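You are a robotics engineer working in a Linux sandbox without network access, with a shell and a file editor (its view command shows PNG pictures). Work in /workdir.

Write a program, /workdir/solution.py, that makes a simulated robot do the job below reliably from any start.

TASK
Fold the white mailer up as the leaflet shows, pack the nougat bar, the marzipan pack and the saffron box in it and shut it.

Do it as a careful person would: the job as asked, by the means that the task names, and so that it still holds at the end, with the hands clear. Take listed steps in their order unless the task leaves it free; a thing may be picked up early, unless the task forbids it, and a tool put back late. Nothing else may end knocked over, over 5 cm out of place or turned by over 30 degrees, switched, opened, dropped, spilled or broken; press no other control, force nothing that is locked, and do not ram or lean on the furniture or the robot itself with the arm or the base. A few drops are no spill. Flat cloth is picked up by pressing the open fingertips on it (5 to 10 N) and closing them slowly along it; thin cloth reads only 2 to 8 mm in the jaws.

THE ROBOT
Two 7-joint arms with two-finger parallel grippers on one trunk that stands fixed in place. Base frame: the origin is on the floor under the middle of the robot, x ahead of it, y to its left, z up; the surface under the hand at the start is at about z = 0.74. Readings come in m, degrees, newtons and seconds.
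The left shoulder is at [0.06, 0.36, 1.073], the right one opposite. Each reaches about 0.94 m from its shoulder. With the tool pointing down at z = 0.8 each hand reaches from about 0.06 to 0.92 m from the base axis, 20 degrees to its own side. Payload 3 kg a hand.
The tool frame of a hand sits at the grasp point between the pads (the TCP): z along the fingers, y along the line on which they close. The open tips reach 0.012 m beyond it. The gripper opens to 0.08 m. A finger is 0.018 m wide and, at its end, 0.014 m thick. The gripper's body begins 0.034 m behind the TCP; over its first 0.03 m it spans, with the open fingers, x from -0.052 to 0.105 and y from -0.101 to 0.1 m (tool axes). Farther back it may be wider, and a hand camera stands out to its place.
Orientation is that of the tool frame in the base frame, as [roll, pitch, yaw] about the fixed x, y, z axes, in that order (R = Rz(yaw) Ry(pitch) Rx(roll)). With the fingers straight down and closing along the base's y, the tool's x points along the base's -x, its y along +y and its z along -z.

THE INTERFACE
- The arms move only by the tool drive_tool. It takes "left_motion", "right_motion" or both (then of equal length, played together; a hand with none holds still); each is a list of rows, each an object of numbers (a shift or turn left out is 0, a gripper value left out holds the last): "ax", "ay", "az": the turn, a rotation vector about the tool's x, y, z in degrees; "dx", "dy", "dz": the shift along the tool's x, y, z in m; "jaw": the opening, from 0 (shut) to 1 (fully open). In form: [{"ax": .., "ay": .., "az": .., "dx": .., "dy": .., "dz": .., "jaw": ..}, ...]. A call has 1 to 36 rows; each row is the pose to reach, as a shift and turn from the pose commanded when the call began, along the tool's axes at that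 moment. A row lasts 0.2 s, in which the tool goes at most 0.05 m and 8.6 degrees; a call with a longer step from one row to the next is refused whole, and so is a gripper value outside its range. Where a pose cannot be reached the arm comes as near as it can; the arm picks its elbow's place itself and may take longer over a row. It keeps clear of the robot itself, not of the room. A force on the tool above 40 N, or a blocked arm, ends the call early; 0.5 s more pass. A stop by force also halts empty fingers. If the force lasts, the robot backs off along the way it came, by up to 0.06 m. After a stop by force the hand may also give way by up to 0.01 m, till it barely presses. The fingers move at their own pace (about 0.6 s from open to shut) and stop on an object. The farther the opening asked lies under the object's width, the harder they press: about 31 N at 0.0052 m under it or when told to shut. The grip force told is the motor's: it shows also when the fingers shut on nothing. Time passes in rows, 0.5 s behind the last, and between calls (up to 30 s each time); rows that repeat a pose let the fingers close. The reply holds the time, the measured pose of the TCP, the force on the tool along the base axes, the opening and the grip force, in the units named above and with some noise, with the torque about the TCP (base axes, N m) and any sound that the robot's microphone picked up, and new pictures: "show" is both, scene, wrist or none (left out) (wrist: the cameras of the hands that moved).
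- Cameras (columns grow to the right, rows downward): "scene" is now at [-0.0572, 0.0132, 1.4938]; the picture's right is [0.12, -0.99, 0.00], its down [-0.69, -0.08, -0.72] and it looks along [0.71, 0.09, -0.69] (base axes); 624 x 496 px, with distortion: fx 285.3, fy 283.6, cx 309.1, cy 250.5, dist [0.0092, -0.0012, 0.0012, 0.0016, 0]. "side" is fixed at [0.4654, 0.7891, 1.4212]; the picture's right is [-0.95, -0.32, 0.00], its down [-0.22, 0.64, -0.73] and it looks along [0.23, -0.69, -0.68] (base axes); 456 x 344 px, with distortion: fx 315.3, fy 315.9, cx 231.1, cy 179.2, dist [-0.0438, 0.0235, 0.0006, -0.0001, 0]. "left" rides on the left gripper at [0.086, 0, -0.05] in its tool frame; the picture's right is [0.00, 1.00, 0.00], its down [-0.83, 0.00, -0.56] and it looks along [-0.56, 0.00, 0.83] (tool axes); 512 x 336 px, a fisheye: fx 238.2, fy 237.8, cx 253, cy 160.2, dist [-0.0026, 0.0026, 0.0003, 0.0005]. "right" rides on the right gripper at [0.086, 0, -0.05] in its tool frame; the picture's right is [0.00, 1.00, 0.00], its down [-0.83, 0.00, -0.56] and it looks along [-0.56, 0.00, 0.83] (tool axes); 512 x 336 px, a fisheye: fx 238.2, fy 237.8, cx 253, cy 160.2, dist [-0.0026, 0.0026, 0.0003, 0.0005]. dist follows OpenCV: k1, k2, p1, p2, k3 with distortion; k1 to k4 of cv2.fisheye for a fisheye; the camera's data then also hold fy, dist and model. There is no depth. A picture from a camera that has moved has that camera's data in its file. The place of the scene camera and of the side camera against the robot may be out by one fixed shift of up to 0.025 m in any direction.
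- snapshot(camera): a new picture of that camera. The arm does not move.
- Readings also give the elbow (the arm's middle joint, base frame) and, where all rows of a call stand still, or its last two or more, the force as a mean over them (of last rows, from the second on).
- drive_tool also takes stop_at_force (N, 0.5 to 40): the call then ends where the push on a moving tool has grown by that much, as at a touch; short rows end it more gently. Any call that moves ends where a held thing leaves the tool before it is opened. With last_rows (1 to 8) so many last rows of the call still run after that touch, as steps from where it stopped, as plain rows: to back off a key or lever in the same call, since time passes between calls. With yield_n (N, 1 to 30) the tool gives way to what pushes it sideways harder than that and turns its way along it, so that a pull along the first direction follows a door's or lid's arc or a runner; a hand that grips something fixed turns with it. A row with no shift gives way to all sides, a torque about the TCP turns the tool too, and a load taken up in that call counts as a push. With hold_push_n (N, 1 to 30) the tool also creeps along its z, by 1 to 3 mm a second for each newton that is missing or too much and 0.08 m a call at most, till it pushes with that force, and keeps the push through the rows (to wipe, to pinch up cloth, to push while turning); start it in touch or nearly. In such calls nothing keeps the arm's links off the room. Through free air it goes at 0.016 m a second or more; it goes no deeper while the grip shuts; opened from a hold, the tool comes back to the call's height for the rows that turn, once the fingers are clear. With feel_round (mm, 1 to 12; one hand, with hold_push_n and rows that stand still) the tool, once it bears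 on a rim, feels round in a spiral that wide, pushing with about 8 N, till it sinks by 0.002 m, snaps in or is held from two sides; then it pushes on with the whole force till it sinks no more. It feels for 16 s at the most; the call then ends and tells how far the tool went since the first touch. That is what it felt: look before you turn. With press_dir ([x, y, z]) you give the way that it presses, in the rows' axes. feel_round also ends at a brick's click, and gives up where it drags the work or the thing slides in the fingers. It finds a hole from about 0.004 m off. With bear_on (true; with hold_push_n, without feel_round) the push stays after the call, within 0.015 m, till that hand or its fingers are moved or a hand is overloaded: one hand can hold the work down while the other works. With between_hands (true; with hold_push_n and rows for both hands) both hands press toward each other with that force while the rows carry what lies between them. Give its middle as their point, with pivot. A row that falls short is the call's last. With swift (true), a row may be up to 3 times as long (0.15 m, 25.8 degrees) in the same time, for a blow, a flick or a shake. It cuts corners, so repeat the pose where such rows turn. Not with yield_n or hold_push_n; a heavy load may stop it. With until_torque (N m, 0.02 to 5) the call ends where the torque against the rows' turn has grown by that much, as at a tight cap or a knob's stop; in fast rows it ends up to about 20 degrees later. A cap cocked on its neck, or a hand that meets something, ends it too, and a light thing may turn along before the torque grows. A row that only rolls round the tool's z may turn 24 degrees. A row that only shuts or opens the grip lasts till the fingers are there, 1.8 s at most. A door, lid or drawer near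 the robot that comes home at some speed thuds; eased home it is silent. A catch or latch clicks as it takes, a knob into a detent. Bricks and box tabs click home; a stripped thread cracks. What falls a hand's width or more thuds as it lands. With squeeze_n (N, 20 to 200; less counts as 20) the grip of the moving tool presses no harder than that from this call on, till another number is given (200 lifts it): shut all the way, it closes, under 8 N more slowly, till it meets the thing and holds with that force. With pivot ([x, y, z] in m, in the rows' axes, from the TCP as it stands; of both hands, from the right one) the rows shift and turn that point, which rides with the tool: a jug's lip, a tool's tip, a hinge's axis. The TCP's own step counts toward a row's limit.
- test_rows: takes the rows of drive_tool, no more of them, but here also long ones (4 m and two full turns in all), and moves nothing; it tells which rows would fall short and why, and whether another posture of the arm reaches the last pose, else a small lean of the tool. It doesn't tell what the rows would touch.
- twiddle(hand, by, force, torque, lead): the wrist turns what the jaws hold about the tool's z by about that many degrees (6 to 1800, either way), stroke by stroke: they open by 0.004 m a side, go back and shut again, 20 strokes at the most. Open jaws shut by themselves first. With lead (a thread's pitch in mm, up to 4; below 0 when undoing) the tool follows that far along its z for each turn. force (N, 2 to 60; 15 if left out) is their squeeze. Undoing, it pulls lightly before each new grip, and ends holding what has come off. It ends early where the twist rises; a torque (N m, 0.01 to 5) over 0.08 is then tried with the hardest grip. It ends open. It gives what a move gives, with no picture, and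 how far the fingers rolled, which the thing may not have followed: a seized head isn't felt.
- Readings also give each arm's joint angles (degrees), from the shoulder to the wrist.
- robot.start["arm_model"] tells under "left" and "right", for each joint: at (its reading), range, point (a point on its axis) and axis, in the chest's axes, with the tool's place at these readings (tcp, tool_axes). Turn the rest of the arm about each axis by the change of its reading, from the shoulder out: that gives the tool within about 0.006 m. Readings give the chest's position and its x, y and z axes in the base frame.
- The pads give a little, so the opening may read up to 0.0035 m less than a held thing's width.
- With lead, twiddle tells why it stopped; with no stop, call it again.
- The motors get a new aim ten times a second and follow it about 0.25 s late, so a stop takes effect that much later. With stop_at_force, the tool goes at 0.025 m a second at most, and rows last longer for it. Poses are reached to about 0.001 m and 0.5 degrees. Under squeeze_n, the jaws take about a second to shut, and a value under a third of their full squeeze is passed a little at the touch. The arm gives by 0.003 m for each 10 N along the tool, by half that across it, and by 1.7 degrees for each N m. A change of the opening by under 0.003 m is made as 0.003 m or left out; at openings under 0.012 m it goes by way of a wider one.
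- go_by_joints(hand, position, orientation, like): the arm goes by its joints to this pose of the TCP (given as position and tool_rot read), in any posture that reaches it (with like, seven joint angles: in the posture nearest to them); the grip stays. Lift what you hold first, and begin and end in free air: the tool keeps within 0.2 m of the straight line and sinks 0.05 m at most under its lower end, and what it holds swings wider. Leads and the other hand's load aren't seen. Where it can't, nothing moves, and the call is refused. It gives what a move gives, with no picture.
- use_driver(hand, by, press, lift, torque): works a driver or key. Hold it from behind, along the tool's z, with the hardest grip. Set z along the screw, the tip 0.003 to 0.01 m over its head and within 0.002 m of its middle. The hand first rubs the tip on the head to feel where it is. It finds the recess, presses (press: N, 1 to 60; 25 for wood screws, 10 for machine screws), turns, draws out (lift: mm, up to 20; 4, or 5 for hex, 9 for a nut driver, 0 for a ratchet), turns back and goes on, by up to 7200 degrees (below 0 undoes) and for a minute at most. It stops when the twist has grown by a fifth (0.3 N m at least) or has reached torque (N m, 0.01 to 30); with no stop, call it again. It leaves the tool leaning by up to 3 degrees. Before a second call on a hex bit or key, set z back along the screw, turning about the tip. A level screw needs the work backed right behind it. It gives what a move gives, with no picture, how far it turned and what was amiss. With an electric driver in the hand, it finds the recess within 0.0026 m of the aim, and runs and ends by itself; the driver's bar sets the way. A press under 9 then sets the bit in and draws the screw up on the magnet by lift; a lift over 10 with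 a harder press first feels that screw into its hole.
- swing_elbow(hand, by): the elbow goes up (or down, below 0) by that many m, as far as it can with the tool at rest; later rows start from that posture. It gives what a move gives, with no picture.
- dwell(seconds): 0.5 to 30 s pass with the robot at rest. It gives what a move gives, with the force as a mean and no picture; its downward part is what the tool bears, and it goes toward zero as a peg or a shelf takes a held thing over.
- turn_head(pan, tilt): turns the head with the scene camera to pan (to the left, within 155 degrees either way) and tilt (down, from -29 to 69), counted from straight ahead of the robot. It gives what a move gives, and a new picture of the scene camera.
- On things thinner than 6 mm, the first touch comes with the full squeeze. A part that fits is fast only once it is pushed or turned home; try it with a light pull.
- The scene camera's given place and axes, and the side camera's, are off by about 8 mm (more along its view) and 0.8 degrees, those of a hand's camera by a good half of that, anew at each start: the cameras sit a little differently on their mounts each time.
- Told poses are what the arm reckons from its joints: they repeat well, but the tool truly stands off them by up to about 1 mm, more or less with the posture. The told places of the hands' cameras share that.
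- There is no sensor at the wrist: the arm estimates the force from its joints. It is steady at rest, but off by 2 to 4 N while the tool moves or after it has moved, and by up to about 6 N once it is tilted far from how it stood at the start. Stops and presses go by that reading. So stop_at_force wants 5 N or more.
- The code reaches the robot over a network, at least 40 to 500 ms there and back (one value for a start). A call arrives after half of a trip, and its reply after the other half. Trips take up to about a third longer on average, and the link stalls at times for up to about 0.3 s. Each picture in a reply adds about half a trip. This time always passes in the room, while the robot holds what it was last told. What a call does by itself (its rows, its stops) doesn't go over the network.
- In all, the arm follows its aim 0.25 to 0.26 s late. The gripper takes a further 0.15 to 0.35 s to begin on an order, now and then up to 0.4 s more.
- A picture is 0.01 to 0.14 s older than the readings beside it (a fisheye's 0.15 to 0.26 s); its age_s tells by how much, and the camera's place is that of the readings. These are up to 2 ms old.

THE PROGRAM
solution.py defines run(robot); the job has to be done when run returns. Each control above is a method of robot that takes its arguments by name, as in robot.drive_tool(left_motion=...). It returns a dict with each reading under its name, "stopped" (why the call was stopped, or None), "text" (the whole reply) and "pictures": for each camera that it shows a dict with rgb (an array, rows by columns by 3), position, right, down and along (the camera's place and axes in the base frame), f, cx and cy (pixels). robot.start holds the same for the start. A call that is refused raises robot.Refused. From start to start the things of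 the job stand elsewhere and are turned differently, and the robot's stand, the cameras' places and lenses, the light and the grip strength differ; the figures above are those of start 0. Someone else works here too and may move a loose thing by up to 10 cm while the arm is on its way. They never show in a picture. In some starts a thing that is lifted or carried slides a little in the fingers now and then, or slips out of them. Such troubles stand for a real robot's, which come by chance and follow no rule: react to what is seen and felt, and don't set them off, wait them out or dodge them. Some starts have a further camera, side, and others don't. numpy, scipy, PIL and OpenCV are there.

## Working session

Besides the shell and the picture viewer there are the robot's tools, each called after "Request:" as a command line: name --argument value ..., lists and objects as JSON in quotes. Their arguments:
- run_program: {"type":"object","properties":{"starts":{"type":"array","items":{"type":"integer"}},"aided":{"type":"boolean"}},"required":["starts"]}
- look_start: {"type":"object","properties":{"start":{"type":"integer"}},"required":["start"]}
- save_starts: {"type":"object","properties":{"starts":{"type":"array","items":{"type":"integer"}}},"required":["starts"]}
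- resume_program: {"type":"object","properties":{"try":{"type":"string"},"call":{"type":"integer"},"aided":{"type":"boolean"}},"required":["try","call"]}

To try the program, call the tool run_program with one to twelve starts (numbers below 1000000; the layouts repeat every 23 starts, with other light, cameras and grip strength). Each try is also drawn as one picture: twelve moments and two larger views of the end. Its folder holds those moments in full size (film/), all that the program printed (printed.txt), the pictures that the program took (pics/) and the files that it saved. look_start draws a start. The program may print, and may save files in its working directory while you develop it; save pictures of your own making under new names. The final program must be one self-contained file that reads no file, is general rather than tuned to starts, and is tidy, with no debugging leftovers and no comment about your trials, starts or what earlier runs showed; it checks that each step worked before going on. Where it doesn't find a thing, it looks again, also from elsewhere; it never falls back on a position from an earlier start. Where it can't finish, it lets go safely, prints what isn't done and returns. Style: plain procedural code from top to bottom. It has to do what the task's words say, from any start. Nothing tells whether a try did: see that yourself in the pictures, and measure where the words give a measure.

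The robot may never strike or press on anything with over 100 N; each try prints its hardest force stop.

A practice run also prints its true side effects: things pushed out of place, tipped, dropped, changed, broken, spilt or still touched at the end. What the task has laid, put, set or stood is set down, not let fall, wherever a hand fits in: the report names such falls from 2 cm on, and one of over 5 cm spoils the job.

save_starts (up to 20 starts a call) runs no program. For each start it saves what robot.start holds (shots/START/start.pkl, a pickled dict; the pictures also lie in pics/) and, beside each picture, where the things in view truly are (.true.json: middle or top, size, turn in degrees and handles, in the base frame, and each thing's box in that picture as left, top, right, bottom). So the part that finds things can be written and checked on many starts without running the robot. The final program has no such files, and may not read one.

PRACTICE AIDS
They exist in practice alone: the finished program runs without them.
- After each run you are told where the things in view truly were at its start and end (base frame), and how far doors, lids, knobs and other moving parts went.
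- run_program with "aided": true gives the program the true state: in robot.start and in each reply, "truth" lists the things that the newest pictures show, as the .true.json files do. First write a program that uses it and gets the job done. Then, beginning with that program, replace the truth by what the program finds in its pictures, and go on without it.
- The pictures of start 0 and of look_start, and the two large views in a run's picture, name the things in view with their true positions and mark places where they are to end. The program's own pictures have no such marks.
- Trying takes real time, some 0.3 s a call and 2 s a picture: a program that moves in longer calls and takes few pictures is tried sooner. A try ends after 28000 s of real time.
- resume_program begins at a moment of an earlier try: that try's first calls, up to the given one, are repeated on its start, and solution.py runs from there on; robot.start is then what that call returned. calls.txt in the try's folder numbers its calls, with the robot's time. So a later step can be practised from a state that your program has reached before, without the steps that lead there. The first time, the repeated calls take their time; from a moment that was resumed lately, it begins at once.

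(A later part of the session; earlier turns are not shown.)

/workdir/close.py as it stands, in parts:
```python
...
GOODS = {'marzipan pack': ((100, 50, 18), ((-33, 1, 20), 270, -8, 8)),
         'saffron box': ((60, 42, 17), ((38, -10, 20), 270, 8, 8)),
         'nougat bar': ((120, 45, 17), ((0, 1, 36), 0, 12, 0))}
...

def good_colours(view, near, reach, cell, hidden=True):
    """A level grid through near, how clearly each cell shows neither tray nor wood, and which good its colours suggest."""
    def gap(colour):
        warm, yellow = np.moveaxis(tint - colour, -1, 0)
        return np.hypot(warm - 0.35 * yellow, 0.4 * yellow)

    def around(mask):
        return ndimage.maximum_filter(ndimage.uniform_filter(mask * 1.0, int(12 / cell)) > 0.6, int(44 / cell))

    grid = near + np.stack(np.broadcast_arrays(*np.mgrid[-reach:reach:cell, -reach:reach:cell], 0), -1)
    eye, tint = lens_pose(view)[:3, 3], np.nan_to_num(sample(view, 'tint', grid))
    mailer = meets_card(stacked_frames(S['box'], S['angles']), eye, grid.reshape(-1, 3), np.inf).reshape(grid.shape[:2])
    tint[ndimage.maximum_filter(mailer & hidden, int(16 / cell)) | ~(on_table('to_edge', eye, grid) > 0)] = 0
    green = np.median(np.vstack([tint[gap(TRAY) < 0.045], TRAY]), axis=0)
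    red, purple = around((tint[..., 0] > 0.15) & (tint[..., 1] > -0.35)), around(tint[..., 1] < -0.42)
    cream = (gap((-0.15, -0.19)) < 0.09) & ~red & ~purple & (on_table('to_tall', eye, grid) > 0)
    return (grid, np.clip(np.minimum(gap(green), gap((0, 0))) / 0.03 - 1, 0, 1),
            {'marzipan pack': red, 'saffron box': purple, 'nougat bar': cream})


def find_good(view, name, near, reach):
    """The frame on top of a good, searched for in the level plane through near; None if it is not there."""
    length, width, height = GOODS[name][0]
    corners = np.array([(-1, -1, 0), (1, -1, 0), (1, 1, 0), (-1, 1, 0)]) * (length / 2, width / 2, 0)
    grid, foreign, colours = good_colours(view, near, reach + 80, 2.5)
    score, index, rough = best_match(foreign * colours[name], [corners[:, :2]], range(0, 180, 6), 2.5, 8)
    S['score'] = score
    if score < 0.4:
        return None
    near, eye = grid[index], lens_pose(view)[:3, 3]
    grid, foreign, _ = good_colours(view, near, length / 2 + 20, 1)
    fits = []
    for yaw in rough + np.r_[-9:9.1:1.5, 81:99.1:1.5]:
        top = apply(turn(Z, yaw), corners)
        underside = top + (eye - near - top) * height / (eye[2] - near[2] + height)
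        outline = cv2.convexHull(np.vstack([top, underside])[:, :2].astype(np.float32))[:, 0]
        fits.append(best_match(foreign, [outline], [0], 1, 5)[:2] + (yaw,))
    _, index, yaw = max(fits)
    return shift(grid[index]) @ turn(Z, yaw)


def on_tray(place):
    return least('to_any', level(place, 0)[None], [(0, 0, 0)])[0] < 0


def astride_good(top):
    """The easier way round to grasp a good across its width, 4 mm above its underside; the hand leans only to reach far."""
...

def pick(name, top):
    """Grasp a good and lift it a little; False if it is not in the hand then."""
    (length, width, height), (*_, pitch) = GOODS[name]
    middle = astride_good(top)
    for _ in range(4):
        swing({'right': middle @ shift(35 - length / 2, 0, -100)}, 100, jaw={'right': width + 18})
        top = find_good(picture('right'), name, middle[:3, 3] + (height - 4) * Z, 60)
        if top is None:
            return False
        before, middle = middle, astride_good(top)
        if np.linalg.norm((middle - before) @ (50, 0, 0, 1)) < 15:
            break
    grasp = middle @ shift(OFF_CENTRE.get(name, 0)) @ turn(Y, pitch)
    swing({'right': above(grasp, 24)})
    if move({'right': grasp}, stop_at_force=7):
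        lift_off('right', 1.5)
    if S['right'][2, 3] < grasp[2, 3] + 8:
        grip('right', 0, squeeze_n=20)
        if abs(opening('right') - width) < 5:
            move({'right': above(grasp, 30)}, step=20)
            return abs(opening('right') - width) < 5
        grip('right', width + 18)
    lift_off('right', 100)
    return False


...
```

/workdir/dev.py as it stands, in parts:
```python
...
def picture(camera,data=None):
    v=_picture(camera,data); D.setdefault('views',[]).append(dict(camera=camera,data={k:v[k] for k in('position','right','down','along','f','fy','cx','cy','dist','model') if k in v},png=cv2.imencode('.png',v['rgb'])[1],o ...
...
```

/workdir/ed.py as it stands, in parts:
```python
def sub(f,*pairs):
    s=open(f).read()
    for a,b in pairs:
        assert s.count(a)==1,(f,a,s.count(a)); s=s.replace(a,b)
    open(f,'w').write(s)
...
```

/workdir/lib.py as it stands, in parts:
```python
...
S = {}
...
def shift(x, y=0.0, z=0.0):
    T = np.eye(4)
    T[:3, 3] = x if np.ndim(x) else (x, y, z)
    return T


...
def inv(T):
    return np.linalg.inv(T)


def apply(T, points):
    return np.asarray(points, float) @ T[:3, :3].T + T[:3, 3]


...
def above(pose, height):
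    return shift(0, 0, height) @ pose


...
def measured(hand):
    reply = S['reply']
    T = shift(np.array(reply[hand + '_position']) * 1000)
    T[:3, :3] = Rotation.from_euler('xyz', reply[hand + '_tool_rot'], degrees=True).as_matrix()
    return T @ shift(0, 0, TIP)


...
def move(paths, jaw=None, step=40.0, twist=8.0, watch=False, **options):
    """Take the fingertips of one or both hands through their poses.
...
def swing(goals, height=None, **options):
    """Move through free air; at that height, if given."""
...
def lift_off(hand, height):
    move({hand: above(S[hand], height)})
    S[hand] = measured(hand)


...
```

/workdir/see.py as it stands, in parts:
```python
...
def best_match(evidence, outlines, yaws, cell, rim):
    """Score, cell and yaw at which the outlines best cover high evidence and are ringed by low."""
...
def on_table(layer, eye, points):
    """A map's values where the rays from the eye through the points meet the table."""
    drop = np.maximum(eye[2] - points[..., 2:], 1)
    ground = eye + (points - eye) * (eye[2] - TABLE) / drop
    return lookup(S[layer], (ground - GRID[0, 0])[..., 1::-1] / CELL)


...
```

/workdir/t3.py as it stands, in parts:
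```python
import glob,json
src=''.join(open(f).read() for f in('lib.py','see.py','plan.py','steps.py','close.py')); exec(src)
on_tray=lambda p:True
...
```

View /workdir/m.png

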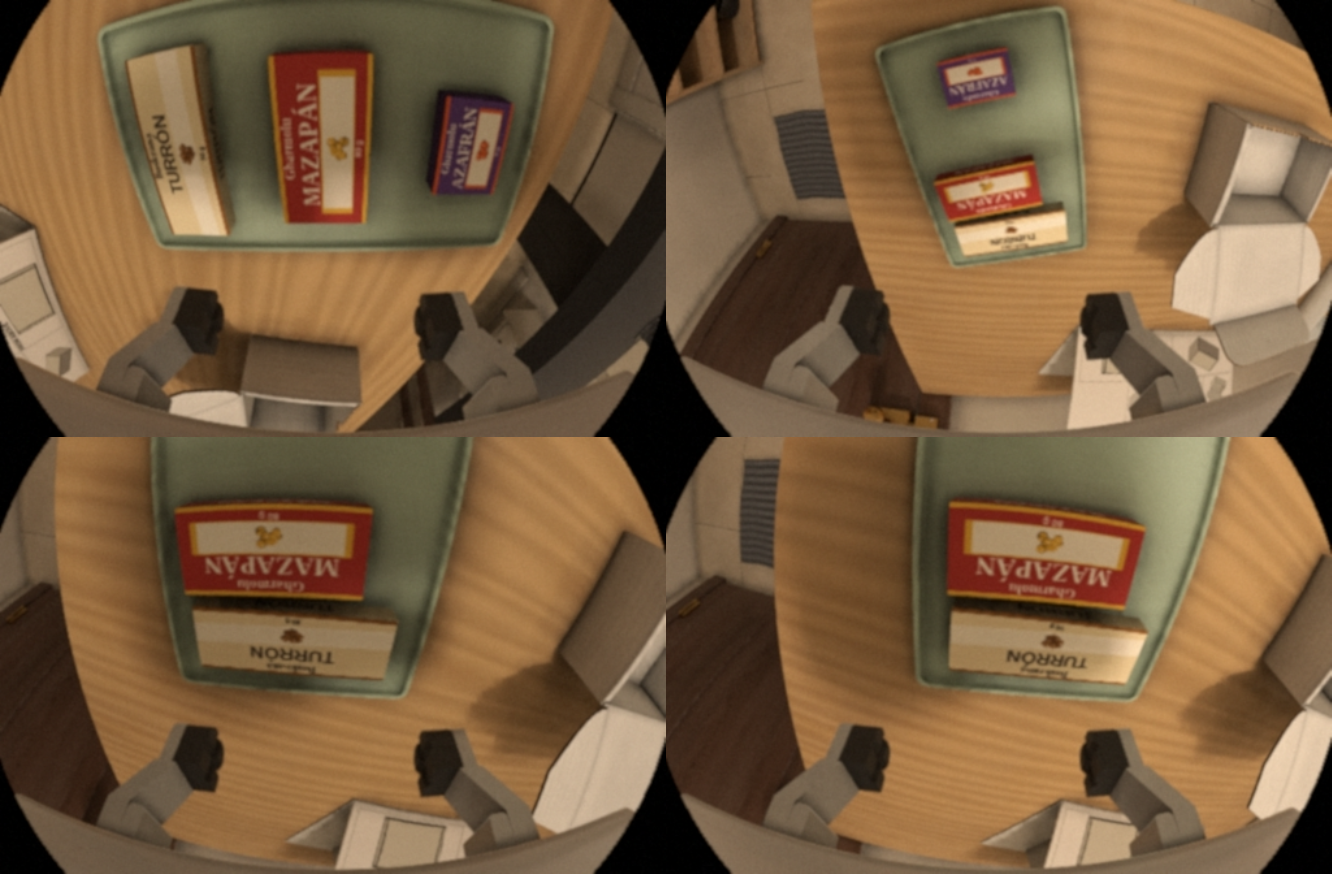

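```bash
cd /workdir && cat ed.py && python3 - <<'E'
from ed import sub
sub('close.py',
('''def good_colours(view, near, reach, cell, hidden=True):
    """A level grid through near, how clearly each cell shows neither tray nor wood, and which good its colours suggest."""
''','''def good_colours(view, near, reach, cell, broad=True, hidden=True):
    """A level grid through near, how clearly each cell shows neither tray nor wood, and which good its colours suggest."""
'''),
('''    red, purple = around((tint[..., 0] > 0.15) & (tint[..., 1] > -0.35)), around(tint[..., 1] < -0.42)
    cream = (gap((-0.15, -0.19)) < 0.09) & ~red & ~purple & (on_table('to_tall', eye, grid) > 0)
''','''    red, purple, cream = (tint[..., 0] > 0.15) & (tint[..., 1] > -0.35), tint[..., 1] < -0.42, True
    if broad:
        red, purple = around(red), around(purple)
        cream = (gap((-0.15, -0.19)) < 0.09) & ~red & ~purple & (on_table('to_tall', eye, grid) > 0)
'''),
('''    grid, foreign, _ = good_colours(view, near, length / 2 + 20, 1)
''','''    grid, foreign, colours = good_colours(view, near, length / 2 + 35, 1, broad=False)
'''),
('''fits.append(best_match(foreign, [outline]''','''fits.append(best_match(foreign * (1 + colours[name]), [outline]'''),
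('''def on_tray(place):''','''def crowding(view, top, name):
    """On each side of a good, how much of the room for a finger is taken by something else."""
    width, height = GOODS[name][0][1:]
    grid, foreign, _ = good_colours(view, top[:3, 3], 70, 1, broad=False)
    x, y, _ = np.moveaxis(apply(inv(top), grid), -1, 0)
    return [foreign[(np.abs(x) < 20) & (np.abs(side * y - width / 2 - 16) < 8)].mean() for side in (-1, 1)]


def on_tray(place):'''))
E
python3 t5.py close.py 104 105 107
```

```text
def sub(f,*pairs):
    s=open(f).read()
    for a,b in pairs:
        assert s.count(a)==1,(f,a,s.count(a)); s=s.replace(a,b)
    open(f,'w').write(s)
def span(f,a,b=None):
    s=open(f).read(); i=s.index(a); return s[i:s.index(b,i) if b else None]
104_start27/look_27_noug.pkl 60 [-3. -0. -2.] [0.1 0. ]
104_start34/look_27_noug.pkl 60 [ 0. -0.  0.] [0.  0.1]
107_start41/look_21_marz.pkl 60 [1. 1. 1.] [0.8 0. ]
107_start41/look_22_marz.pkl 60 [1. 0. 1.] [0.8 0. ]
107_start41/look_24_marz.pkl 60 [1. 1. 1.] [0.8 0. ]
107_start41/look_25_marz.pkl 60 [1. 1. 1.] [0.8 0. ]
107_start41/look_27_marz.pkl 60 [ 1. -0.  1.] [0.8 0. ]
107_start41/look_28_marz.pkl 60 [1. 0. 1.] [0.8 0. ]
107_start41/look_30_marz.pkl 60 [1. 1. 1.] [0.8 0. ]
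107_start41/look_31_marz.pkl 60 [1. 0. 1.] [0.8 0. ]
107_start41/look_33_marz.pkl 60 [2. 0. 1.] [0.8 0. ]
107_start41/look_34_marz.pkl 60 [2. 1. 1.] [0.8 0. ]
107_start42/look_27_noug.pkl 60 [ 2. -1.  0.] [0.  0.1]
107_start44/look_23_saff.pkl 60 [ 1. -0.  4.] [0.2 0.1]
('mar', 220) 17 mean [ 0.5 -0.4  0.1] median abs [0.7 0.9 0.5] 90% [1.7 2.3 3. ]
('mar', 60) 22 mean [0.8 0.2 0.5] median abs [1.  0.6 1. ] 90% [1.7 1.3 1.5]
('saf', 220) 11 mean [0.2 0.8 0.7] median abs [0.9 1.2 3. ] 90% [1.9 3.  4.5]
('saf', 60) 14 mean [0.2 0.  0.1] median abs [0.8 0.7 1.8] 90% [1.5 1.5 3.2]
('nou', 220) 11 mean [ 0.3 -0.1 -0.4] median abs [0.4 1.1 1. ] 90% [2.1 2.6 2. ]
('nou', 60) 10 mean [ 0.3 -0.6 -0.2] median abs [0.6 0.8 0.8] 90% [2.4 1.7 1.5]
```

```bash
cd /workdir && python3 - <<'E'
from ed import sub
sub('close.py',
('''def pick(name, top):
''','''def draw_aside(top, side):
    """Slide a good toward one of its sides, with the shut fingertips on it."""
    pose = astride_good(top)
    start = shift(top[:3, 3] - 6 * side * top[:3, 1] + 3 * Z - pose[:3, 3]) @ pose
    swing({'right': above(start, 15)}, jaw={'right': 0})
    move({'right': start}, stop_at_force=7)
    move({'right': [S['right']] * 5 + [shift(26 * side * top[:3, 1]) @ S['right']]}, step=3, hold_push_n=6)
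    S['right'] = measured('right')
    lift_off('right', 100)


def pick(name, top):
'''),
('''        top = find_good(picture('right'), name, middle[:3, 3] + (height - 4) * Z, 60)
        if top is None:
            return False
        before, middle = middle, astride_good(top)
        if np.linalg.norm((middle - before) @ (50, 0, 0, 1)) < 15:
            break
''','''        view = picture('right')
        top = find_good(view, name, middle[:3, 3] + (height - 4) * Z, 60)
        if top is None:
            return False
        before, middle = middle, astride_good(top)
        if np.linalg.norm((middle - before) @ (50, 0, 0, 1)) < 15:
            break
    taken = crowding(view, top, name)
    if max(taken) > 0.4:
        draw_aside(top, np.sign(taken[0] - taken[1]))
        return False
'''),
('''    width, height = GOODS[name][0][1:]
''','''    width = GOODS[name][0][1]
'''))
E
./mk "goods=True" 107_start41 pack_goods
```

```text
107_start41 call 170
```

Request:
resume_program --try "107_start41" --call 170 --aided true

```text
start 41: the program ran to its end; ended at 693 s after 145 calls; force stops 0; side effects: none; picture: runs/108_start41/film.png
truly, at the start (base frame, m): white mailer middle [0.581, 0.266, 0.741], turned -57.0 degrees; nougat bar middle [0.676, -0.208, 0.754], turned -78.0 degrees; white mailer inside top [0.584, 0.268, 0.743], turned -57.0 degrees; marzipan pack middle [0.593, -0.225, 0.755], turned -78.0 degrees; saffron box middle [0.51, -0.243, 0.754], turned -78.0 degrees; goods tray middle [0.593, -0.225, 0.746], turned -78.0 degrees; white mailer front wall middle [0.506, 0.218, 0.741], turned to 0.0 degrees (shut 90.0, open 0.0); white mailer left front ear middle [0.442, 0.319, 0.741], turned to -0.0 degrees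 (shut 90.0, open 0.0); white mailer left outer wall middle [0.51, 0.377, 0.741], turned to -0.0 degrees (shut 90.0, open 0.0); white mailer right front ear middle [0.571, 0.117, 0.741], turned to -0.0 degrees (shut 90.0, open 0.0); white mailer left wall top middle [0.49, 0.408, 0.741], turned to 0.0 degrees (shut 90.0, open 0.0); white mailer right outer wall middle [0.652, 0.155, 0.741], turned to -0.0 degrees (shut 90.0, open 0.0); white mailer back wall middle [0.657, 0.315, 0.741], turned to -0.0 degrees (shut 90.0, open 0.0); white mailer right inner wall middle [0.692, 0.093, 0.741], turned to 0.0 degrees (shut 90.0, open 0.0); white mailer left inner wall middle [0.47, 0.439, 0.741], turned to 0.0 degrees (shut 90.0, open 0.0); white mailer left back ear middle [0.591, 0.415, 0.741], turned to 0.0 degrees (shut 90.0, open 0.0)
truly, at the end (base frame, m): white mailer middle [0.558, 0.128, 0.742], turned -87.0 degrees; nougat bar middle [0.564, 0.127, 0.769], turned -88.0 degrees; white mailer inside top [0.562, 0.128, 0.743], turned -87.0 degrees; marzipan pack middle [0.559, 0.16, 0.752], turned -176.0 degrees; saffron box middle [0.552, 0.087, 0.752], turned -173.0 degrees; white mailer tuck flap middle [0.571, 0.129, 0.916], turned to 84.6 degrees (shut 90.0, open 0.0); white mailer right lid wing middle [0.594, 0.028, 0.86], turned to 53.6 degrees (shut 90.0, open 0.0); white mailer lid middle [0.608, 0.131, 0.863], turned to 8.0 degrees (shut 90.0, open 0.0); white mailer right wall top middle [0.563, 0.033, 0.808], turned to 94.9 degrees (shut 90.0, open 0.0); white mailer right outer wall middle [0.564, 0.03, 0.775], turned to 89.6 degrees (shut 90.0, open 0.0); white mailer right inner wall middle [0.563, 0.036, 0.775], turned to 85.4 degrees (shut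 90.0, open 0.0); white mailer right front ear middle [0.532, 0.031, 0.774], turned to 89.5 degrees (shut 90.0, open 0.0); white mailer right back ear middle [0.595, 0.035, 0.774], turned to 89.5 degrees (shut 90.0, open 0.0); white mailer front wall middle [0.501, 0.125, 0.775], turned to 89.5 degrees (shut 90.0, open 0.0); white mailer back wall middle [0.615, 0.131, 0.775], turned to 89.5 degrees (shut 90.0, open 0.0); white mailer left lid wing middle [0.584, 0.234, 0.861], turned to 47.2 degrees (shut 90.0, open 0.0)
truly, parts that move: white mailer front wall turns from 90 (shut) to 0 (open) degrees: 0 at the start, 0 to 153.5 on the way, 89.5 at the end; white mailer left front ear turns from 90 (shut) to 0 (open) degrees: -0 at the start, -41.5 to 163.3 on the way, 89.5 at the end; white mailer left outer wall turns from 90 (shut) to 0 (open) degrees: -0 at the start, -0 to 90.4 on the way, 89.6 at the end; white mailer right front ear turns from 90 (shut) to 0 (open) degrees: -0 at the start, -41.5 to 172 on the way, 89.5 at the end; white mailer left wall top turns from 90 (shut) to 0 (open) degrees: 0 at the start, -2.3 to 92.7 on the way, 92.7 at the end; white mailer right outer wall turns from 90 (shut) to 0 (open) degrees: -0 at the start, -0 to 90.3 on the way, 89.6 at the end; white mailer back wall turns from 90 (shut) to 0 (open) degrees: -0 at the start, -0 to 92.2 on the way, 89.5 at the end; white mailer right inner wall turns from 90 (shut) to 0 (open) degrees: 0 at the start, 0 to 100.2 on the way, 85.4 at the end
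```

```bash
cd /workdir && cat runs/108*/log.txt | cut -c1-220; sed -n 1,200p runs/108*/moves.txt | cut -c1-170 | head -60
```

```text
170 slide [570 100] -90
177 pack_goods ok 94/97 was [-1 -2] -0 err [0.6 1.4] -0.0   FW=89 L=-54 rI=87(+3) 
181 good marzipan pack 0.61 [ 593 -225  755] (array([ 1.7, -1.5]), -2)
183 good marzipan pack 0.81 [ 593 -225  755] (array([-1.1, -0.3]), -2)
189 good marzipan pack 0.53 [ 623 -233  755] (array([ 1.3, -0.9]), 0)
191 good marzipan pack 0.61 [ 623 -233  755] (array([-2.1, -0.1]), -2)
197 good marzipan pack 0.57 [ 598 -238  755] (array([ 1.4, -0.4]), 0)
199 good marzipan pack 0.75 [ 598 -238  755] (array([-2. ,  0.5]), -2)
209 lay_in ok 74/79 was [1 1] -0 err [0.6 1.2] 0.2   FW=89 L=-54 rI=87(+3) 
217 lay_in ok 94/95 was [0 1] 0 err [0.8 1.8] -0.4   FW=89 L=-54 rI=87(+3) 
219 good saffron box 0.75 [ 510 -243  754] (array([1. , 4.8]), 0)
221 good saffron box 0.77 [ 510 -243  754] (array([-2. ,  0.4]), -4)
229 lay_in ok 95/104 was [1 2] -0 err [-0.4  1. ] 0.0   FW=89 L=-54 rI=87(+3) 
236 lay_in ok 95/95 was [0 1] 0 err [0.9 2.1] -0.3   FW=89 L=-54 rI=87(+3) 
238 good nougat bar 0.68 [ 676 -208  754] (array([0.8, 3.9]), 0)
240 good nougat bar 0.77 [ 676 -208  754] (array([-1.6, -0.2]), 0)
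250 lay_in ok 52/58 was [1 2] -0 err [-1.3  0.2] -0.5   FW=89 L=-54 rI=87(+3) 
257 lay_in ok 94/95 was [-1  0] -1 err [1.  1.7] -0.2   FW=89 L=-54 rI=87(+3) 
261 pinch_wings ok 144/150 was [1 2] -0 err [-0.3  1.7] 0.2   L=-54 rI=87(+3) 
271 fold_wings ok 79/97 was [2 1] 0 err [-0.2  0.6] -0.5   rI=87(+3) 
284 tuck_wings ok 59/96 was [ 0 -3] -0 err [-6.4 -0.3] 0.4   rI=87(+3) 
295 tuck_flap FAIL 21/55 was [-5 27] -2 err [-4.7 26.6] -2.4   L=13(+31) lI=87(+3) lW=75(+15) rW=55(+35) 
302 shut_lid FAIL 34/75 was [-5 27] -3 err [-5.2 27.1] -3.1   FW=90 L=8(+36) lW=50(+40) rI=87(+3) rW=55(+35) 
305 shut_lid ok 55/79 was [-5 27] -3 err [-29.1   6.9] 0.4   FW=90 L=8(+70) lW=50(+40) rI=87(+3) rW=55(+35) 
312 shut_lid ok 50/81 was [-3 -3] 1 err [-1.   2.5] -0.6   FW=90 L=8(+80) TF=85(+5) lW=47(+43) rT=95(-5) rI=85(+5) rW=54(+36) 
312 END
315 end l[-403  -22  280] F[ 1 -2  1] w40 r[ 90 -11 213] F[ 0 -2  2] w0 box [ 1 -2  0] [0 0 1] | FW=90 L=8 TF=85 lW=47 rT=95 rI=85 rW=54 mar[-32   3  12] saf[41 -8 12] nou[ 1  6 29]
171 slide/slide l[-139   48   26] F[1 2 2] w9 r[-464  147  279] F[1 0 2] w30 [-18  62  58 107 -68  54  69] [ -4 -12   8 138   2  54   2] 
172 slide/slide l[-143   42   24] F[-1  1  1] w9 r[-464  147  279] F[1 0 2] w30 [-17  62  58 105 -67  54  73] [ -4 -12   8 138   2  54   2] 
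173 grip/leave_side l[95 -3 24] F[ 1 -1  2] w24 r[430 -48 279] F[-1  0  2] w30 [-17  62  58 105 -67  54  73] [ -4 -12   8 138   2  54   2] 
174 bear_on/leave_side l[97 -3 23] F[ 0 -3 23] w24 r[430 -48 280] F[-1  0  2] w30 [-17  62  57 105 -67  53  73] [ -4 -12   8 138   2  54   2] 
175 back_off/leave_side l[ 95  -3 123] F[ 1 -2  0] w24 r[430 -48 279] F[-2 -2  3] w30 [-23  54  67 108 -59  61  70] [ -4 -12   8 138   2  54   2] 
178 pack_goods/play l[ 14  -7 163] F[2 0 1] w24 r[429 -52 279] F[2 0 2] w30 [-39  48  74 117 -55  61  64] [ -4 -12   8 138   2  54   2] 
179 travel/pack_goods l[-300  -32  270] F[ 2 -1  1] w24 r[429 -52 280] F[-1 -1  1] w30 [ 43 -12 -47 135 -11  53 -46] [ -4 -12   8 138   2  54   2] 
180 swing/search_good l[-300  -32  270] F[1 0 2] w24 r[328 -30 219] F[0 0 3] w30 [ 43 -12 -47 135 -11  53 -46] [  1   0  14 135   0  46  15] 
182 swing/pick l[-300  -32  270] F[ 1 -1  1] w24 r[311  15 110] F[-1 -1  2] w68 [ 43 -12 -47 135 -11  53 -46] [ -5  20  20 127 -12  34 -76] 
184 swing/pick l[-300  -32  270] F[ 1 -1  2] w24 r[334  20  35] F[ 0 -3  2] w68 [ 43 -12 -47 135 -11  53 -46] [  3  30  10 125 -28  28 -64] 
185 pick/pack l[-300  -32  270] F[ 1 -2  2] w24 r[333  20  26] F[ 0 -1  2] w68 [ 43 -12 -47 135 -11  53 -46] [  4  31   9 124 -29  28 -63] stopped in row 1 (right hand): 
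186 lift_off/pick l[-300  -32  270] F[ 1 -2  2] w24 r[333  20  27] F[ 1 -1  0] w68 [ 43 -12 -47 135 -11  53 -46] [  4  31   9 124 -29  28 -63] 
187 lift_off/pick l[-300  -32  270] F[ 2 -1  1] w24 r[334  20 127] F[0 1 2] w68 [ 43 -12 -47 135 -11  53 -46] [  0  18  15 127 -21  38 -70] 
188 swing/search_good l[-300  -32  270] F[1 0 1] w24 r[327 -29 220] F[-1 -1  2] w68 [ 43 -12 -47 135 -11  53 -46] [  2   0  13 134   0  46  15] 
190 swing/pick l[-300  -32  270] F[ 0 -1  1] w24 r[319  45 110] F[ 0 -2  2] w68 [ 43 -12 -47 135 -11  53 -46] [ -6  24  20 121 -13  37 -81] 
192 swing/draw_aside l[-300  -32  270] F[ 1 -1  1] w24 r[328  54  42] F[0 0 2] w0 [ 43 -12 -47 135 -11  53 -46] [ -3  33  15 119 -17  30 -77] 
193 draw_aside/pick l[-300  -32  270] F[1 0 1] w24 r[329  54  27] F[0 1 4] w0 [ 43 -12 -47 135 -11  53 -46] [ -3  35  15 118 -18  29 -77] 
194 draw_aside/pick l[-300  -32  270] F[ 1 -1  1] w24 r[334  29  25] F[0 0 7] w0 [ 43 -12 -47 135 -11  53 -46] [ -3  33  15 124 -18  26 -76] 
195 lift_off/draw_aside l[-300  -32  270] F[ 1 -2  0] w24 r[335  28 124] F[1 2 2] w0 [ 43 -12 -47 135 -11  53 -46] [ -8  20  21 126 -12  37 -81] 
196 swing/search_good l[-300  -32  270] F[ 1 -1  1] w24 r[328 -30 220] F[2 0 0] w0 [ 43 -12 -47 135 -11  53 -46] [ -4   0  19 135   0  46  14] 
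198 swing/pick l[-300  -32  270] F[ 0 -1  1] w24 r[324  20 110] F[ 2 -2  2] w68 [ 43 -12 -47 135 -11  53 -46] [-10  21  24 127 -15  35 -80] 
200 swing/pick l[-300  -32  270] F[ 0 -1  1] w24 r[344  26  34] F[ 0 -1  4] w68 [ 43 -12 -47 135 -11  53 -46] [ -1  31  12 124 -31  29 -66] 
201 pick/pack l[-300  -32  270] F[ 0 -1  1] w24 r[346  27  11] F[ 1 -1  3] w68 [ 43 -12 -47 135 -11  53 -46] [  0  34  11 123 -33  26 -64] 
202 grip/pick l[-300  -32  270] F[0 0 1] w24 r[345  26  10] F[ 0 -2  2] w49 [ 43 -12 -47 135 -11  53 -46] [  1  34  11 123 -33  26 -64] 
203 pick/pack l[-300  -32  270] F[ 1 -1  2] w24 r[346  26  40] F[2 0 0] w49 [ 43 -12 -47 135 -11  53 -46] [ -1  30  13 124 -30  29 -67] 
204 swing/carry_round_lid l[-300  -32  270] F[ 1 -1  2] w24 r[345  26 100] F[0 0 2] w49 [ 43 -12 -47 135 -11  53 -46] [ -4  22  17 126 -25  35 -71] 
205 swing/carry_round_lid l[-300  -32  270] F[ 1 -1  2] w24 r[230  10 100] F[ 1 -2  2] w49 [ 43 -12 -47 135 -11  53 -46] [  6  25  19 120 -25  40 -60] 
206 swing/lay_in l[-300  -32  270] F[0 0 1] w24 r[-32   1 101] F[-1  0  2] w49 [ 43 -12 -47 135 -11  53 -46] [35 47 10 80 -2 59 43] 
211 lay_in/pack l[-300  -30  270] F[1 0 2] w24 r[-33 -10  86] F[ 0 -2  3] w49 [ 43 -12 -47 135 -11  53 -46] [32 45 13 88  2 49 38] 
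212 lay_in/pack l[-300  -30  270] F[ 1 -1  2] w24 r[-33 -11  20] F[-1 -1  2] w49 [ 43 -12 -47 135 -11  53 -46] [32 52 12 86  2 44 38] 
213 lay_in/pack l[-300  -30  270] F[ 1 -1  1] w24 r[-33  -5  20] F[ 0 -1  2] w49 [ 43 -12 -47 135 -11  53 -46] [32 53 12 84  2 44 37] 
214 grip/lay_in l[-300  -30  270] F[ 1 -1  2] w24 r[-33  -5  20] F[ 1 -1  3] w57 [ 43 -12 -47 135 -11  53 -46] [32 53 12 85  2 44 37] 
215 lay_in/pack l[-299  -30  270] F[ 1 -1  1] w24 r[  0 -45 160] F[ 0 -2  3] w57 [ 43 -12 -47 135 -11  53 -46] [ 37  29   8 102  -5  49  47] 
218 swing/search_good l[-300  -35  270] F[ 2 -2  2] w24 r[328 -29 221] F[ 0 -1  1] w57 [ 43 -12 -47 135 -11  53 -46] [ 17   0  -2 135   0  46  15] 
220 swing/pick l[-300  -35  270] F[ 1 -1  1] w24 r[345 -58 110] F[ 0 -2  4] w60 [ 43 -12 -47 135 -11  53 -46] [ 11   9   3 144  -1  28 -88] 
222 swing/pick l[-300  -35  270] F[ 2 -2  1] w24 r[341 -63  35] F[0 0 2] w60 [ 43 -12 -47 135 -11  53 -46] [ 21  21  -6 141 -18  20 -65] 
223 pick/pack l[-300  -35  270] F[ 2 -1  1] w24 r[340 -63  10] F[ 1 -1  4] w60 [ 43 -12 -47 135 -11  53 -46] [ 21  26  -6 140 -18  17 -64] 
224 grip/pick l[-300  -35  270] F[ 1 -1  1] w24 r[340 -63  10] F[ 0 -1  4] w41 [ 43 -12 -47 135 -11  53 -46] [ 21  26  -6 140 -18  17 -64] 
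225 pick/pack l[-300  -35  270] F[ 1 -1  1] w24 r[340 -63  39] F[ 1 -2  2] w41 [ 43 -12 -47 135 -11  53 -46] [ 20  20  -4 141 -18  20 -65] 
226 swing/lay_in l[-300  -35  270] F[2 0 0] w24 r[ 38  -8 100] F[ 0 -2  2] w41 [ 43 -12 -47 135 -11  53 -46] [42 38 -4 96 10 53 33] 
230 lay_in/pack l[-299  -32  270] F[ 2 -1  0] w24 r[ 38 -10  86] F[ 0 -1  2] w41 [ 43 -12 -47 135 -11  53 -46] [46 42 -7 90  4 59 38] 
231 lay_in/pack l[-299  -32  270] F[ 2 -1  1] w24 r[ 38 -10  21] F[-1 -1  4] w41 [ 43 -12 -47 135 -11  53 -46] [45 49 -6 88  5 54 38] 
232 lay_in/pack l[-299  -32  270] F[ 2 -1  1] w24 r[38 -5 20] F[ 0 -2  2] w41 [ 43 -12 -47 135 -11  53 -46] [45 50 -6 87  5 55 38] 
233 grip/lay_in l[-299  -32  270] F[ 2 -1  1] w24 r[38 -5 20] F[ 0 -2  3] w49 [ 43 -12 -47 135 -11  53 -46] [45 50 -6 87  5 55 38] 
234 lay_in/pack l[-299  -32  270] F[ 2 -1  1] w24 r[  0 -45 160] F[ 1 -1  1] w49 [ 43 -12 -47 135 -11  53 -46] [ 50  29  -6 102   4  49  42] 
237 swing/search_good l[-300  -35  270] F[1 0 1] w24 r[328 -31 220] F[ 1 -2  3] w49 [ 43 -12 -47 135 -11  53 -46] [ 31   0 -16 135   0  45  15] 
239 swing/pick l[-300  -35  270] F[ 2 -1  0] w24 r[281 101 110] F[-1  0  1] w63 [ 43 -12 -47 135 -11  53 -46] [ 20  31  -4 107   3  42 -88] 
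241 swing/pick l[-300  -35  270] F[2 0 2] w24 r[305 101  34] F[ 0 -1  4] w63 [ 43 -12 -47 135 -11  53 -46] [ 19  39  -5 107   5  34 -91] 
242 pick/pack l[-300  -35  270] F[2 0 2] w24 r[304 101  10] F[-1 -1  3] w63 [ 43 -12 -47 135 -11  53 -46] [ 18  42  -4 106   5  32 -91] 
243 grip/pick l[-300  -35  270] F[2 0 2] w24 r[305 101  10] F[ 1 -1  3] w43 [ 43 -12 -47 135 -11  53 -46] [ 19  42  -5 106   5  32 -91] 
244 pick/pack l[-300  -35  270] F[2 0 2] w24 r[305 100  40] F[ 1 -1  1] w43 [ 43 -12 -47 135 -11  53 -46] [ 19  38  -5 107   4  34 -90] 
245 swing/carry_round_lid l[-300  -35  270] F[2 0 2] w24 r[305 101 100] F[ 0 -1  1] w43 [ 43 -12 -46 135 -11  53 -46] [ 19  32  -5 108   3  40 -90] 
246 swing/carry_round_lid l[-300  -35  270] F[2 0 2] w24 r[231  10 101] F[ 0 -1  2] w43 [ 43 -12 -46 135 -11  53 -46] [ 26  23  -3 122   1  35 -79] 
247 swing/lay_in l[-300  -35  270] F[ 2 -1  1] w24 r[  0   2 101] F[0 0 3] w43 [ 43 -12 -46 135 -11  53 -46] [ 43  40  -2  94   2  46 -50] 
251 lay_in/pack l[-298  -34  270] F[ 1 -2  1] w24 r[  0   0 101] F[ 0 -1  1] w43 [ 43 -12 -46 135 -11  53 -46] [ 52  37 -10 102  -6  33 -40] 
252 lay_in/pack l[-298  -34  270] F[ 1 -1  1] w24 r[ 0  1 36] F[0 0 1] w43 [ 43 -12 -46 135 -11  53 -46] [ 51  45  -9 100  -6  27 -40] 
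253 lay_in/pack l[-298  -34  270] F[ 1 -1  1] w24 r[ 0  7 36] F[-1 -2  3] w43 [ 43 -12 -46 135 -11  53 -46] [ 50  45  -9  99  -5  28 -40] 
254 grip/lay_in l[-298  -34  270] F[ 1 -1  1] w24 r[ 0  7 36] F[-1 -1  3] w52 [ 43 -12 -46 135 -11  53 -46] [ 51  45  -9  99  -6  28 -40] 
255 lay_in/pack l[-298  -34  270] F[ 1 -1  0] w24 r[  0 -45 160] F[ 0 -1  3] w52 [ 43 -12 -46 135 -11  53 -46] [ 63  31 -21 102  14  50  37] 
258 swing/pinch_wings l[-169  132  212] F[ 2 -1  2] w80 r[170 132 213] F[2 0 2] w80 [ 11  49 -28  73  64 108 -95] [  8  46   2  75  56  85 -82] 
```

View /workdir/runs/108_start41/film.png

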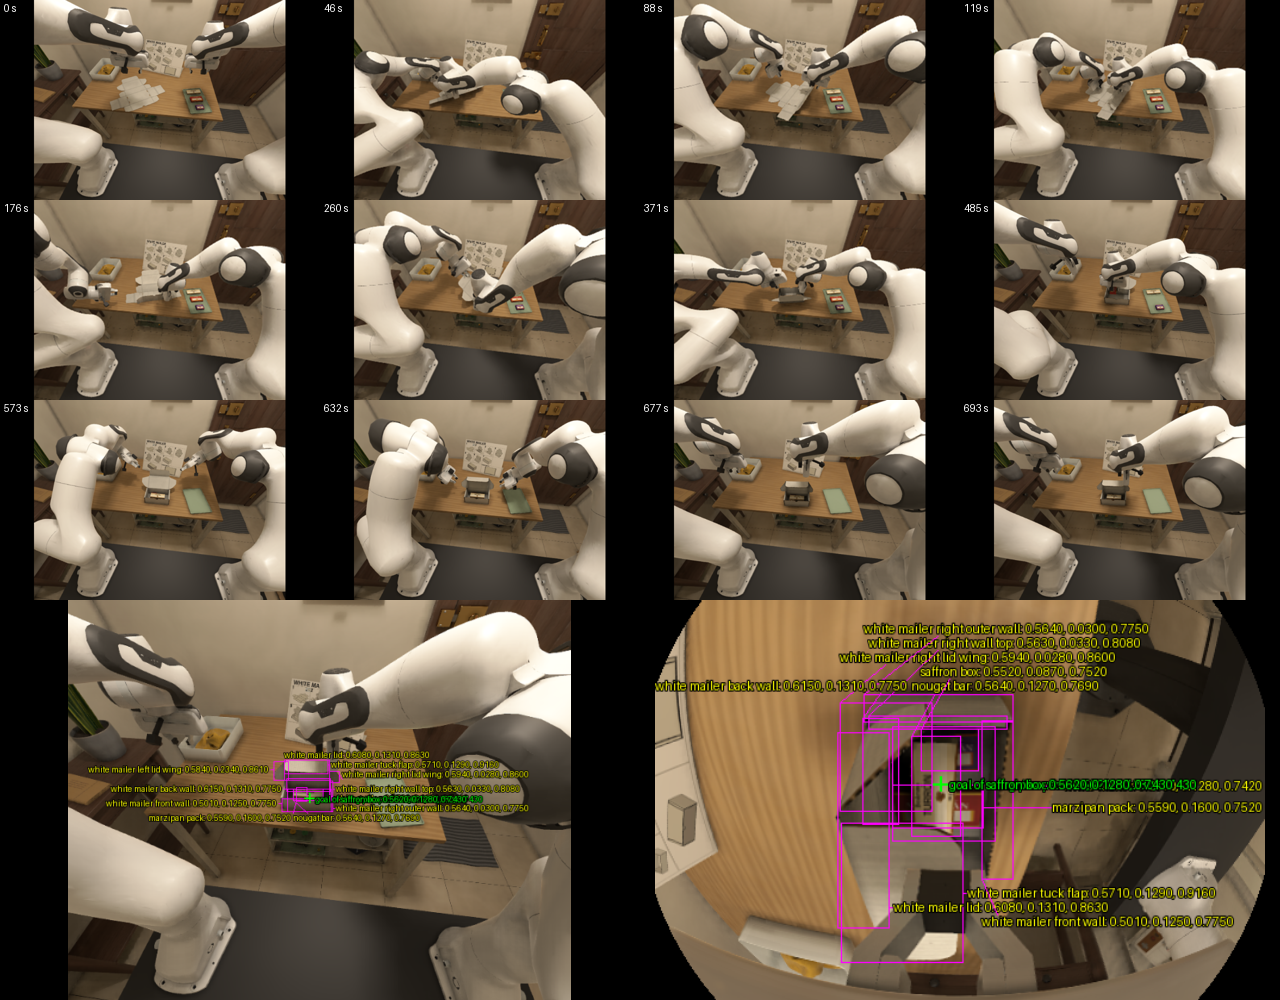

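```bash
cd /workdir && ls runs/108*/ | grep look | tail -8; cat v6.py; cat v2.py | head -40; ./mv 108 50 190 | head -48
```

```text
look_33_lay_in.pkl
look_34_pinch_wings.pkl
look_35_fold_wings.pkl
look_36_tuck_wings.pkl
look_37_tuck_flap.pkl
look_38_shut_lid.pkl
look_39_shut_lid.pkl
look_40_shut_lid.pkl
# v6.py RUN N... : replay looks exactly; left estimate, right truth
from v2 import *
def replay2(f):
    P,V=load(f); n=len(set(v['camera'] for v in V)); V=V[-n:]
    S.update(box=P['box'],angles=dict(P['angles'])); it=iter(V); pic=v1.picture; v1.picture=lambda h:next(it)
    ok=look(*[v['camera'] for v in V],ranges=P['ranges']); v1.picture=pic; return P,V,ok
if __name__=='__main__':
  rows=[]
  for a in sys.argv[1:]:
    r,n=a.split(':'); f=glob.glob('runs/%s*/look_%02d_*'%(r,int(n)))[0]; P,V,ok=replay2(f); E=inv(P['tfloor'])@S['box']
    print(a,ok,E[:2,3],'%.1f'%heading(E)," ".join("%s:%d/%d@%.0f(%.0f)"%(k if isinstance(k,str) else "lr"[k[1]>0]+k[0].replace(" ",""),*v,S["angles"][k],P['tangles'].get(k,0)) for k,v in S["shown"].items() if v[1]))
    rows+=[draw(v,1.0) for v in V]
  rows+=[0*rows[0]]*(-len(rows)%3*(len(rows)>3)); cv2.imwrite('m.png',np.vstack([np.hstack(rows[k:k+3]) for k in range(0,len(rows),3)]))
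# v2.py RUN N... : replay looks, draw overlay (top: estimate, bottom: truth)
from v1 import *
import v1,glob,os
def load(f):
    P=pickle.load(open(f,'rb')); V=[]; S.update(wood=P['wood'],mounts=P['mounts'])
    m='maps/%d.pkl'%(int(f.split('start')[1].split('/')[0])%23); S['to_bare']=np.ones(GRID.shape[:2])
    if os.path.exists(m) and 'survey' not in f: M=pickle.load(open(m,'rb')); S.update(M,to_bare=np.minimum(M['to_any'],M['to_edge']))
    for v in P['views']:
        S['reply']={h+k:x for h,(T,w) in P['hands'].items() for k,x in(('_grip_width',w/1000),('_position',(T@shift(0,0,-TIP))[:3,3]/1000),('_tool_rot',Rotation.from_matrix(T[:3,:3]).as_euler('xyz',degrees=True)))}|{v['camera']+'_grip_width':v['opening']/1000}; V.append(picture(v['camera'],dict(v['data'],rgb=cv2.imdecode(v['png'],1))))
    return P,V
def replay(f):
    P,V=load(f); n=len(set(v['camera'] for v in V)); V=V[-n:]
    S.update(box=P['box'],angles=FLAT|{k:(0 if abs(a)<4 and k!='floor' else 90 if abs(a-90)<5 and k[0] in('outer','top','inner','front ear','back ear') else a) for k,a in P['angles'].items()}); it=iter(V); pic=v1.picture; v1.picture=lambda h:next(it)
    ok=look(*[v['camera'] for v in V],ranges=P['ranges']); v1.picture=pic; return P,V,ok
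if __name__=='__main__':
  rows=[]
  for n in sys.argv[2:]:
    f=glob.glob('runs/%s*/look_%02d_*'%(sys.argv[1],int(n)))[0]; P,V,ok=replay(f); E=inv(P['tfloor'])@S['box']
    print(f,ok,E[:2,3],'%.1f'%heading(E)," ".join("%s:%d/%d@%.0f"%(k if isinstance(k,str) else "lr"[k[1]>0]+k[0].replace(" ",""),*v,S["angles"][k]) for k,v in S["shown"].items() if v[1]))
    r=[draw(v,1.2) for v in V]; rows.append(np.hstack(r+[0*r[0]]*(2-len(r))))
  cv2.imwrite('m.png',np.vstack(rows))
241 swing/pick l[-300 -35 270] F[2 0 2] w24 r[305 101 34] F[ 0 -1 4] w63 
242 pick/pack l[-300 -35 270] F[2 0 2] w24 r[304 101 10] F[-1 -1 3] w63 
243 grip/pick l[-300 -35 270] F[2 0 2] w24 r[305 101 10] F[ 1 -1 3] w43 
244 pick/pack l[-300 -35 270] F[2 0 2] w24 r[305 100 40] F[ 1 -1 1] w43 
245 swing/carry_round_lid l[-300 -35 270] F[2 0 2] w24 r[305 101 100] F[ 0 -1 1] w43 
246 swing/carry_round_lid l[-300 -35 270] F[2 0 2] w24 r[231 10 101] F[ 0 -1 2] w43 
247 swing/lay_in l[-300 -35 270] F[ 2 -1 1] w24 r[ 0 2 101] F[0 0 3] w43 
251 lay_in/pack l[-298 -34 270] F[ 1 -2 1] w24 r[ 0 0 101] F[ 0 -1 1] w43 
252 lay_in/pack l[-298 -34 270] F[ 1 -1 1] w24 r[ 0 1 36] F[0 0 1] w43 
253 lay_in/pack l[-298 -34 270] F[ 1 -1 1] w24 r[ 0 7 36] F[-1 -2 3] w43 
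254 grip/lay_in l[-298 -34 270] F[ 1 -1 1] w24 r[ 0 7 36] F[-1 -1 3] w52 
255 lay_in/pack l[-298 -34 270] F[ 1 -1 0] w24 r[ 0 -45 160] F[ 0 -1 3] w52 
258 swing/pinch_wings l[-169 132 212] F[ 2 -1 2] w80 r[170 132 213] F[2 0 2] w80 
262 pinch_wings/fold_wings l[-114 90 115] F[ 2 -2 2] w80 r[113 91 114] F[2 0 3] w80 
263 grip_both/pinch_wings l[-114 90 116] F[ 2 -2 4] w3 r[113 90 115] F[-1 0 6] w3 
264 fold_wings/play l[-114 83 121] F[3 1 8] w3 r[112 77 123] F[ 0 -2 6] w3 
265 fold_wings/play l[-114 78 123] F[ 0 -1 7] w3 r[108 69 127] F[6 0 7] w3 
266 fold_wings/play l[-106 46 131] F[ 4 -2 13] w3 r[104 47 129] F[ 2 -1 7] w3 
267 grip_both/let_go_both l[-107 46 131] F[ 3 -1 2] w40 r[103 46 129] F[0 0 2] w40 
268 let_go_both/fold_wings l[-141 14 177] F[ 3 -1 2] w40 r[140 13 176] F[ 0 -2 3] w40 
272 crush_flap/play l[-163 -10 209] F[2 0 1] w40 r[142 15 236] F[2 1 2] w64 
273 crush_flap/play l[-163 -9 209] F[ 3 -2 2] w40 r[ -1 78 240] F[-1 0 3] w64 
274 crush_flap/play l[-163 -9 209] F[ 4 -1 2] w40 r[ -2 71 161] F[-1 -4 8] w64 
275 crush_flap/play l[-163 -9 209] F[3 0 2] w40 r[ -1 49 145] F[-1 -3 5] w44 
276 crush_flap/play l[-163 -9 209] F[3 0 2] w40 r[ -1 55 144] F[ 1 -3 5] w32 
277 crush_flap/play l[-163 -9 209] F[3 0 2] w40 r[ -1 60 145] F[ 1 -2 4] w23 
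278 crush_flap/play l[-163 -9 209] F[ 3 -2 1] w40 r[ -1 44 145] F[-1 -1 2] w56 
279 crush_flap/play l[-163 -9 209] F[ 3 -1 2] w40 r[ -1 44 224] F[-1 0 4] w56 
280 crush_flap/play l[-163 -10 208] F[3 0 2] w40 r[143 15 175] F[ 2 -1 2] w56 
281 swing/tuck_wings l[-174 53 140] F[ 3 -3 3] w46 r[173 53 140] F[1 0 3] w46 
285 tuck_wings/shut_lid l[-139 53 139] F[ 2 -1 3] w46 r[140 52 138] F[3 0 3] w46 
286 tuck_wings/shut_lid l[-93 53 139] F[ 1 -2 2] w46 r[ 94 53 138] F[3 0 1] w46 
287 tuck_wings/shut_lid l[-89 53 139] F[ 2 -2 3] w46 r[ 89 53 138] F[2 0 2] w46 
288 tuck_wings/shut_lid l[-84 53 139] F[ 1 -2 3] w40 r[ 85 53 138] F[4 0 4] w40 
289 tuck_wings/shut_lid l[-84 6 94] F[ 0 -3 3] w40 r[85 6 94] F[3 1 4] w40 
290 tuck_wings/shut_lid l[-89 6 94] F[ 2 -2 2] w40 r[89 7 93] F[ 4 -2 2] w40 
291 leave_wing/shut_lid l[-89 6 94] F[ 2 -2 2] w40 r[155 7 139] F[1 0 0] w40 
292 swing/tuck_flap l[-90 6 94] F[ 1 -1 2] w40 r[ 12 -31 213] F[1 1 4] w43 
293 tuck_flap/shut_lid l[-89 6 94] F[ 1 -1 2] w40 r[ 12 -33 173] F[ 3 -3 11] w43 
296 tuck_flap/shut_lid l[-90 6 95] F[ 2 -1 2] w40 r[ 12 -32 172] F[ 1 -1 4] w43 stopped in row 4 (right hand): the force on the tool changed by as much as was asked; the commanded pose now l
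297 lift_off/shut_lid l[-90 7 95] F[ 2 -2 2] w40 r[ 12 -32 209] F[-1 -2 2] w43 
298 leave_wing/shut_lid l[-155 8 139] F[ 3 -1 2] w40 r[ 12 -32 210] F[-1 -1 3] w43 
299 swing/shut_lid l[-155 8 139] F[ 3 -1 2] w40 r[ 90 -10 216] F[ 1 -1 2] w43 
300 swing/park l[-400 -52 280] F[ 2 -1 2] w40 r[ 89 -10 216] F[2 0 4] w43 
303 swing/locate l[-400 -52 280] F[ 2 -1 2] w40 r[ 70 0 260] F[ 0 -1 1] w43 
306 swing/locate l[-379 -8 280] F[ 2 -1 2] w40 r[113 5 215] F[-1 0 2] w43 
307 swing/press_lid l[-379 -8 280] F[ 1 -1 1] w40 r[ 0 -34 125] F[ 4 -1 11] w0 
308 press_lid/shut_lid l[-379 -8 280] F[ 1 -1 1] w40 r[ -3 -33 124] F[ 0 -2 7] w0 stopped in row 6 (right hand): the force on the tool changed by as much as was asked; the commanded pose now
```

```bash
cd /workdir && python3 v6.py 108:36 108:37 108:38 108:39 108:40
```

```text
108:36 True [-6.4 -0.2] 0.4 front:2/2@90(89) louter:10/39@90(90) linner:5/5@90(88) lwing:0/3@48(48) router:35/39@90(90) rwing:7/8@48(48)
108:37 False [-4.7 26.6] -2.4 lid:1/33@44(13) flap:20/22@85(85)
108:38 False [-5.2 27.1] -3.1 front:1/4@90(90) back:0/1@90(90) lid:16/29@44(8) router:17/41@90(90)
108:39 True [-29.1   6.9] 0.4 front:0/1@90(90) back:1/1@90(90) lid:32/36@78(8) router:22/41@90(90)
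108:40 True [-1.   2.5] -0.6 floor:5/11@0(0) back:1/1@90(90) lid:24/28@88(8) router:20/41@90(90)
```

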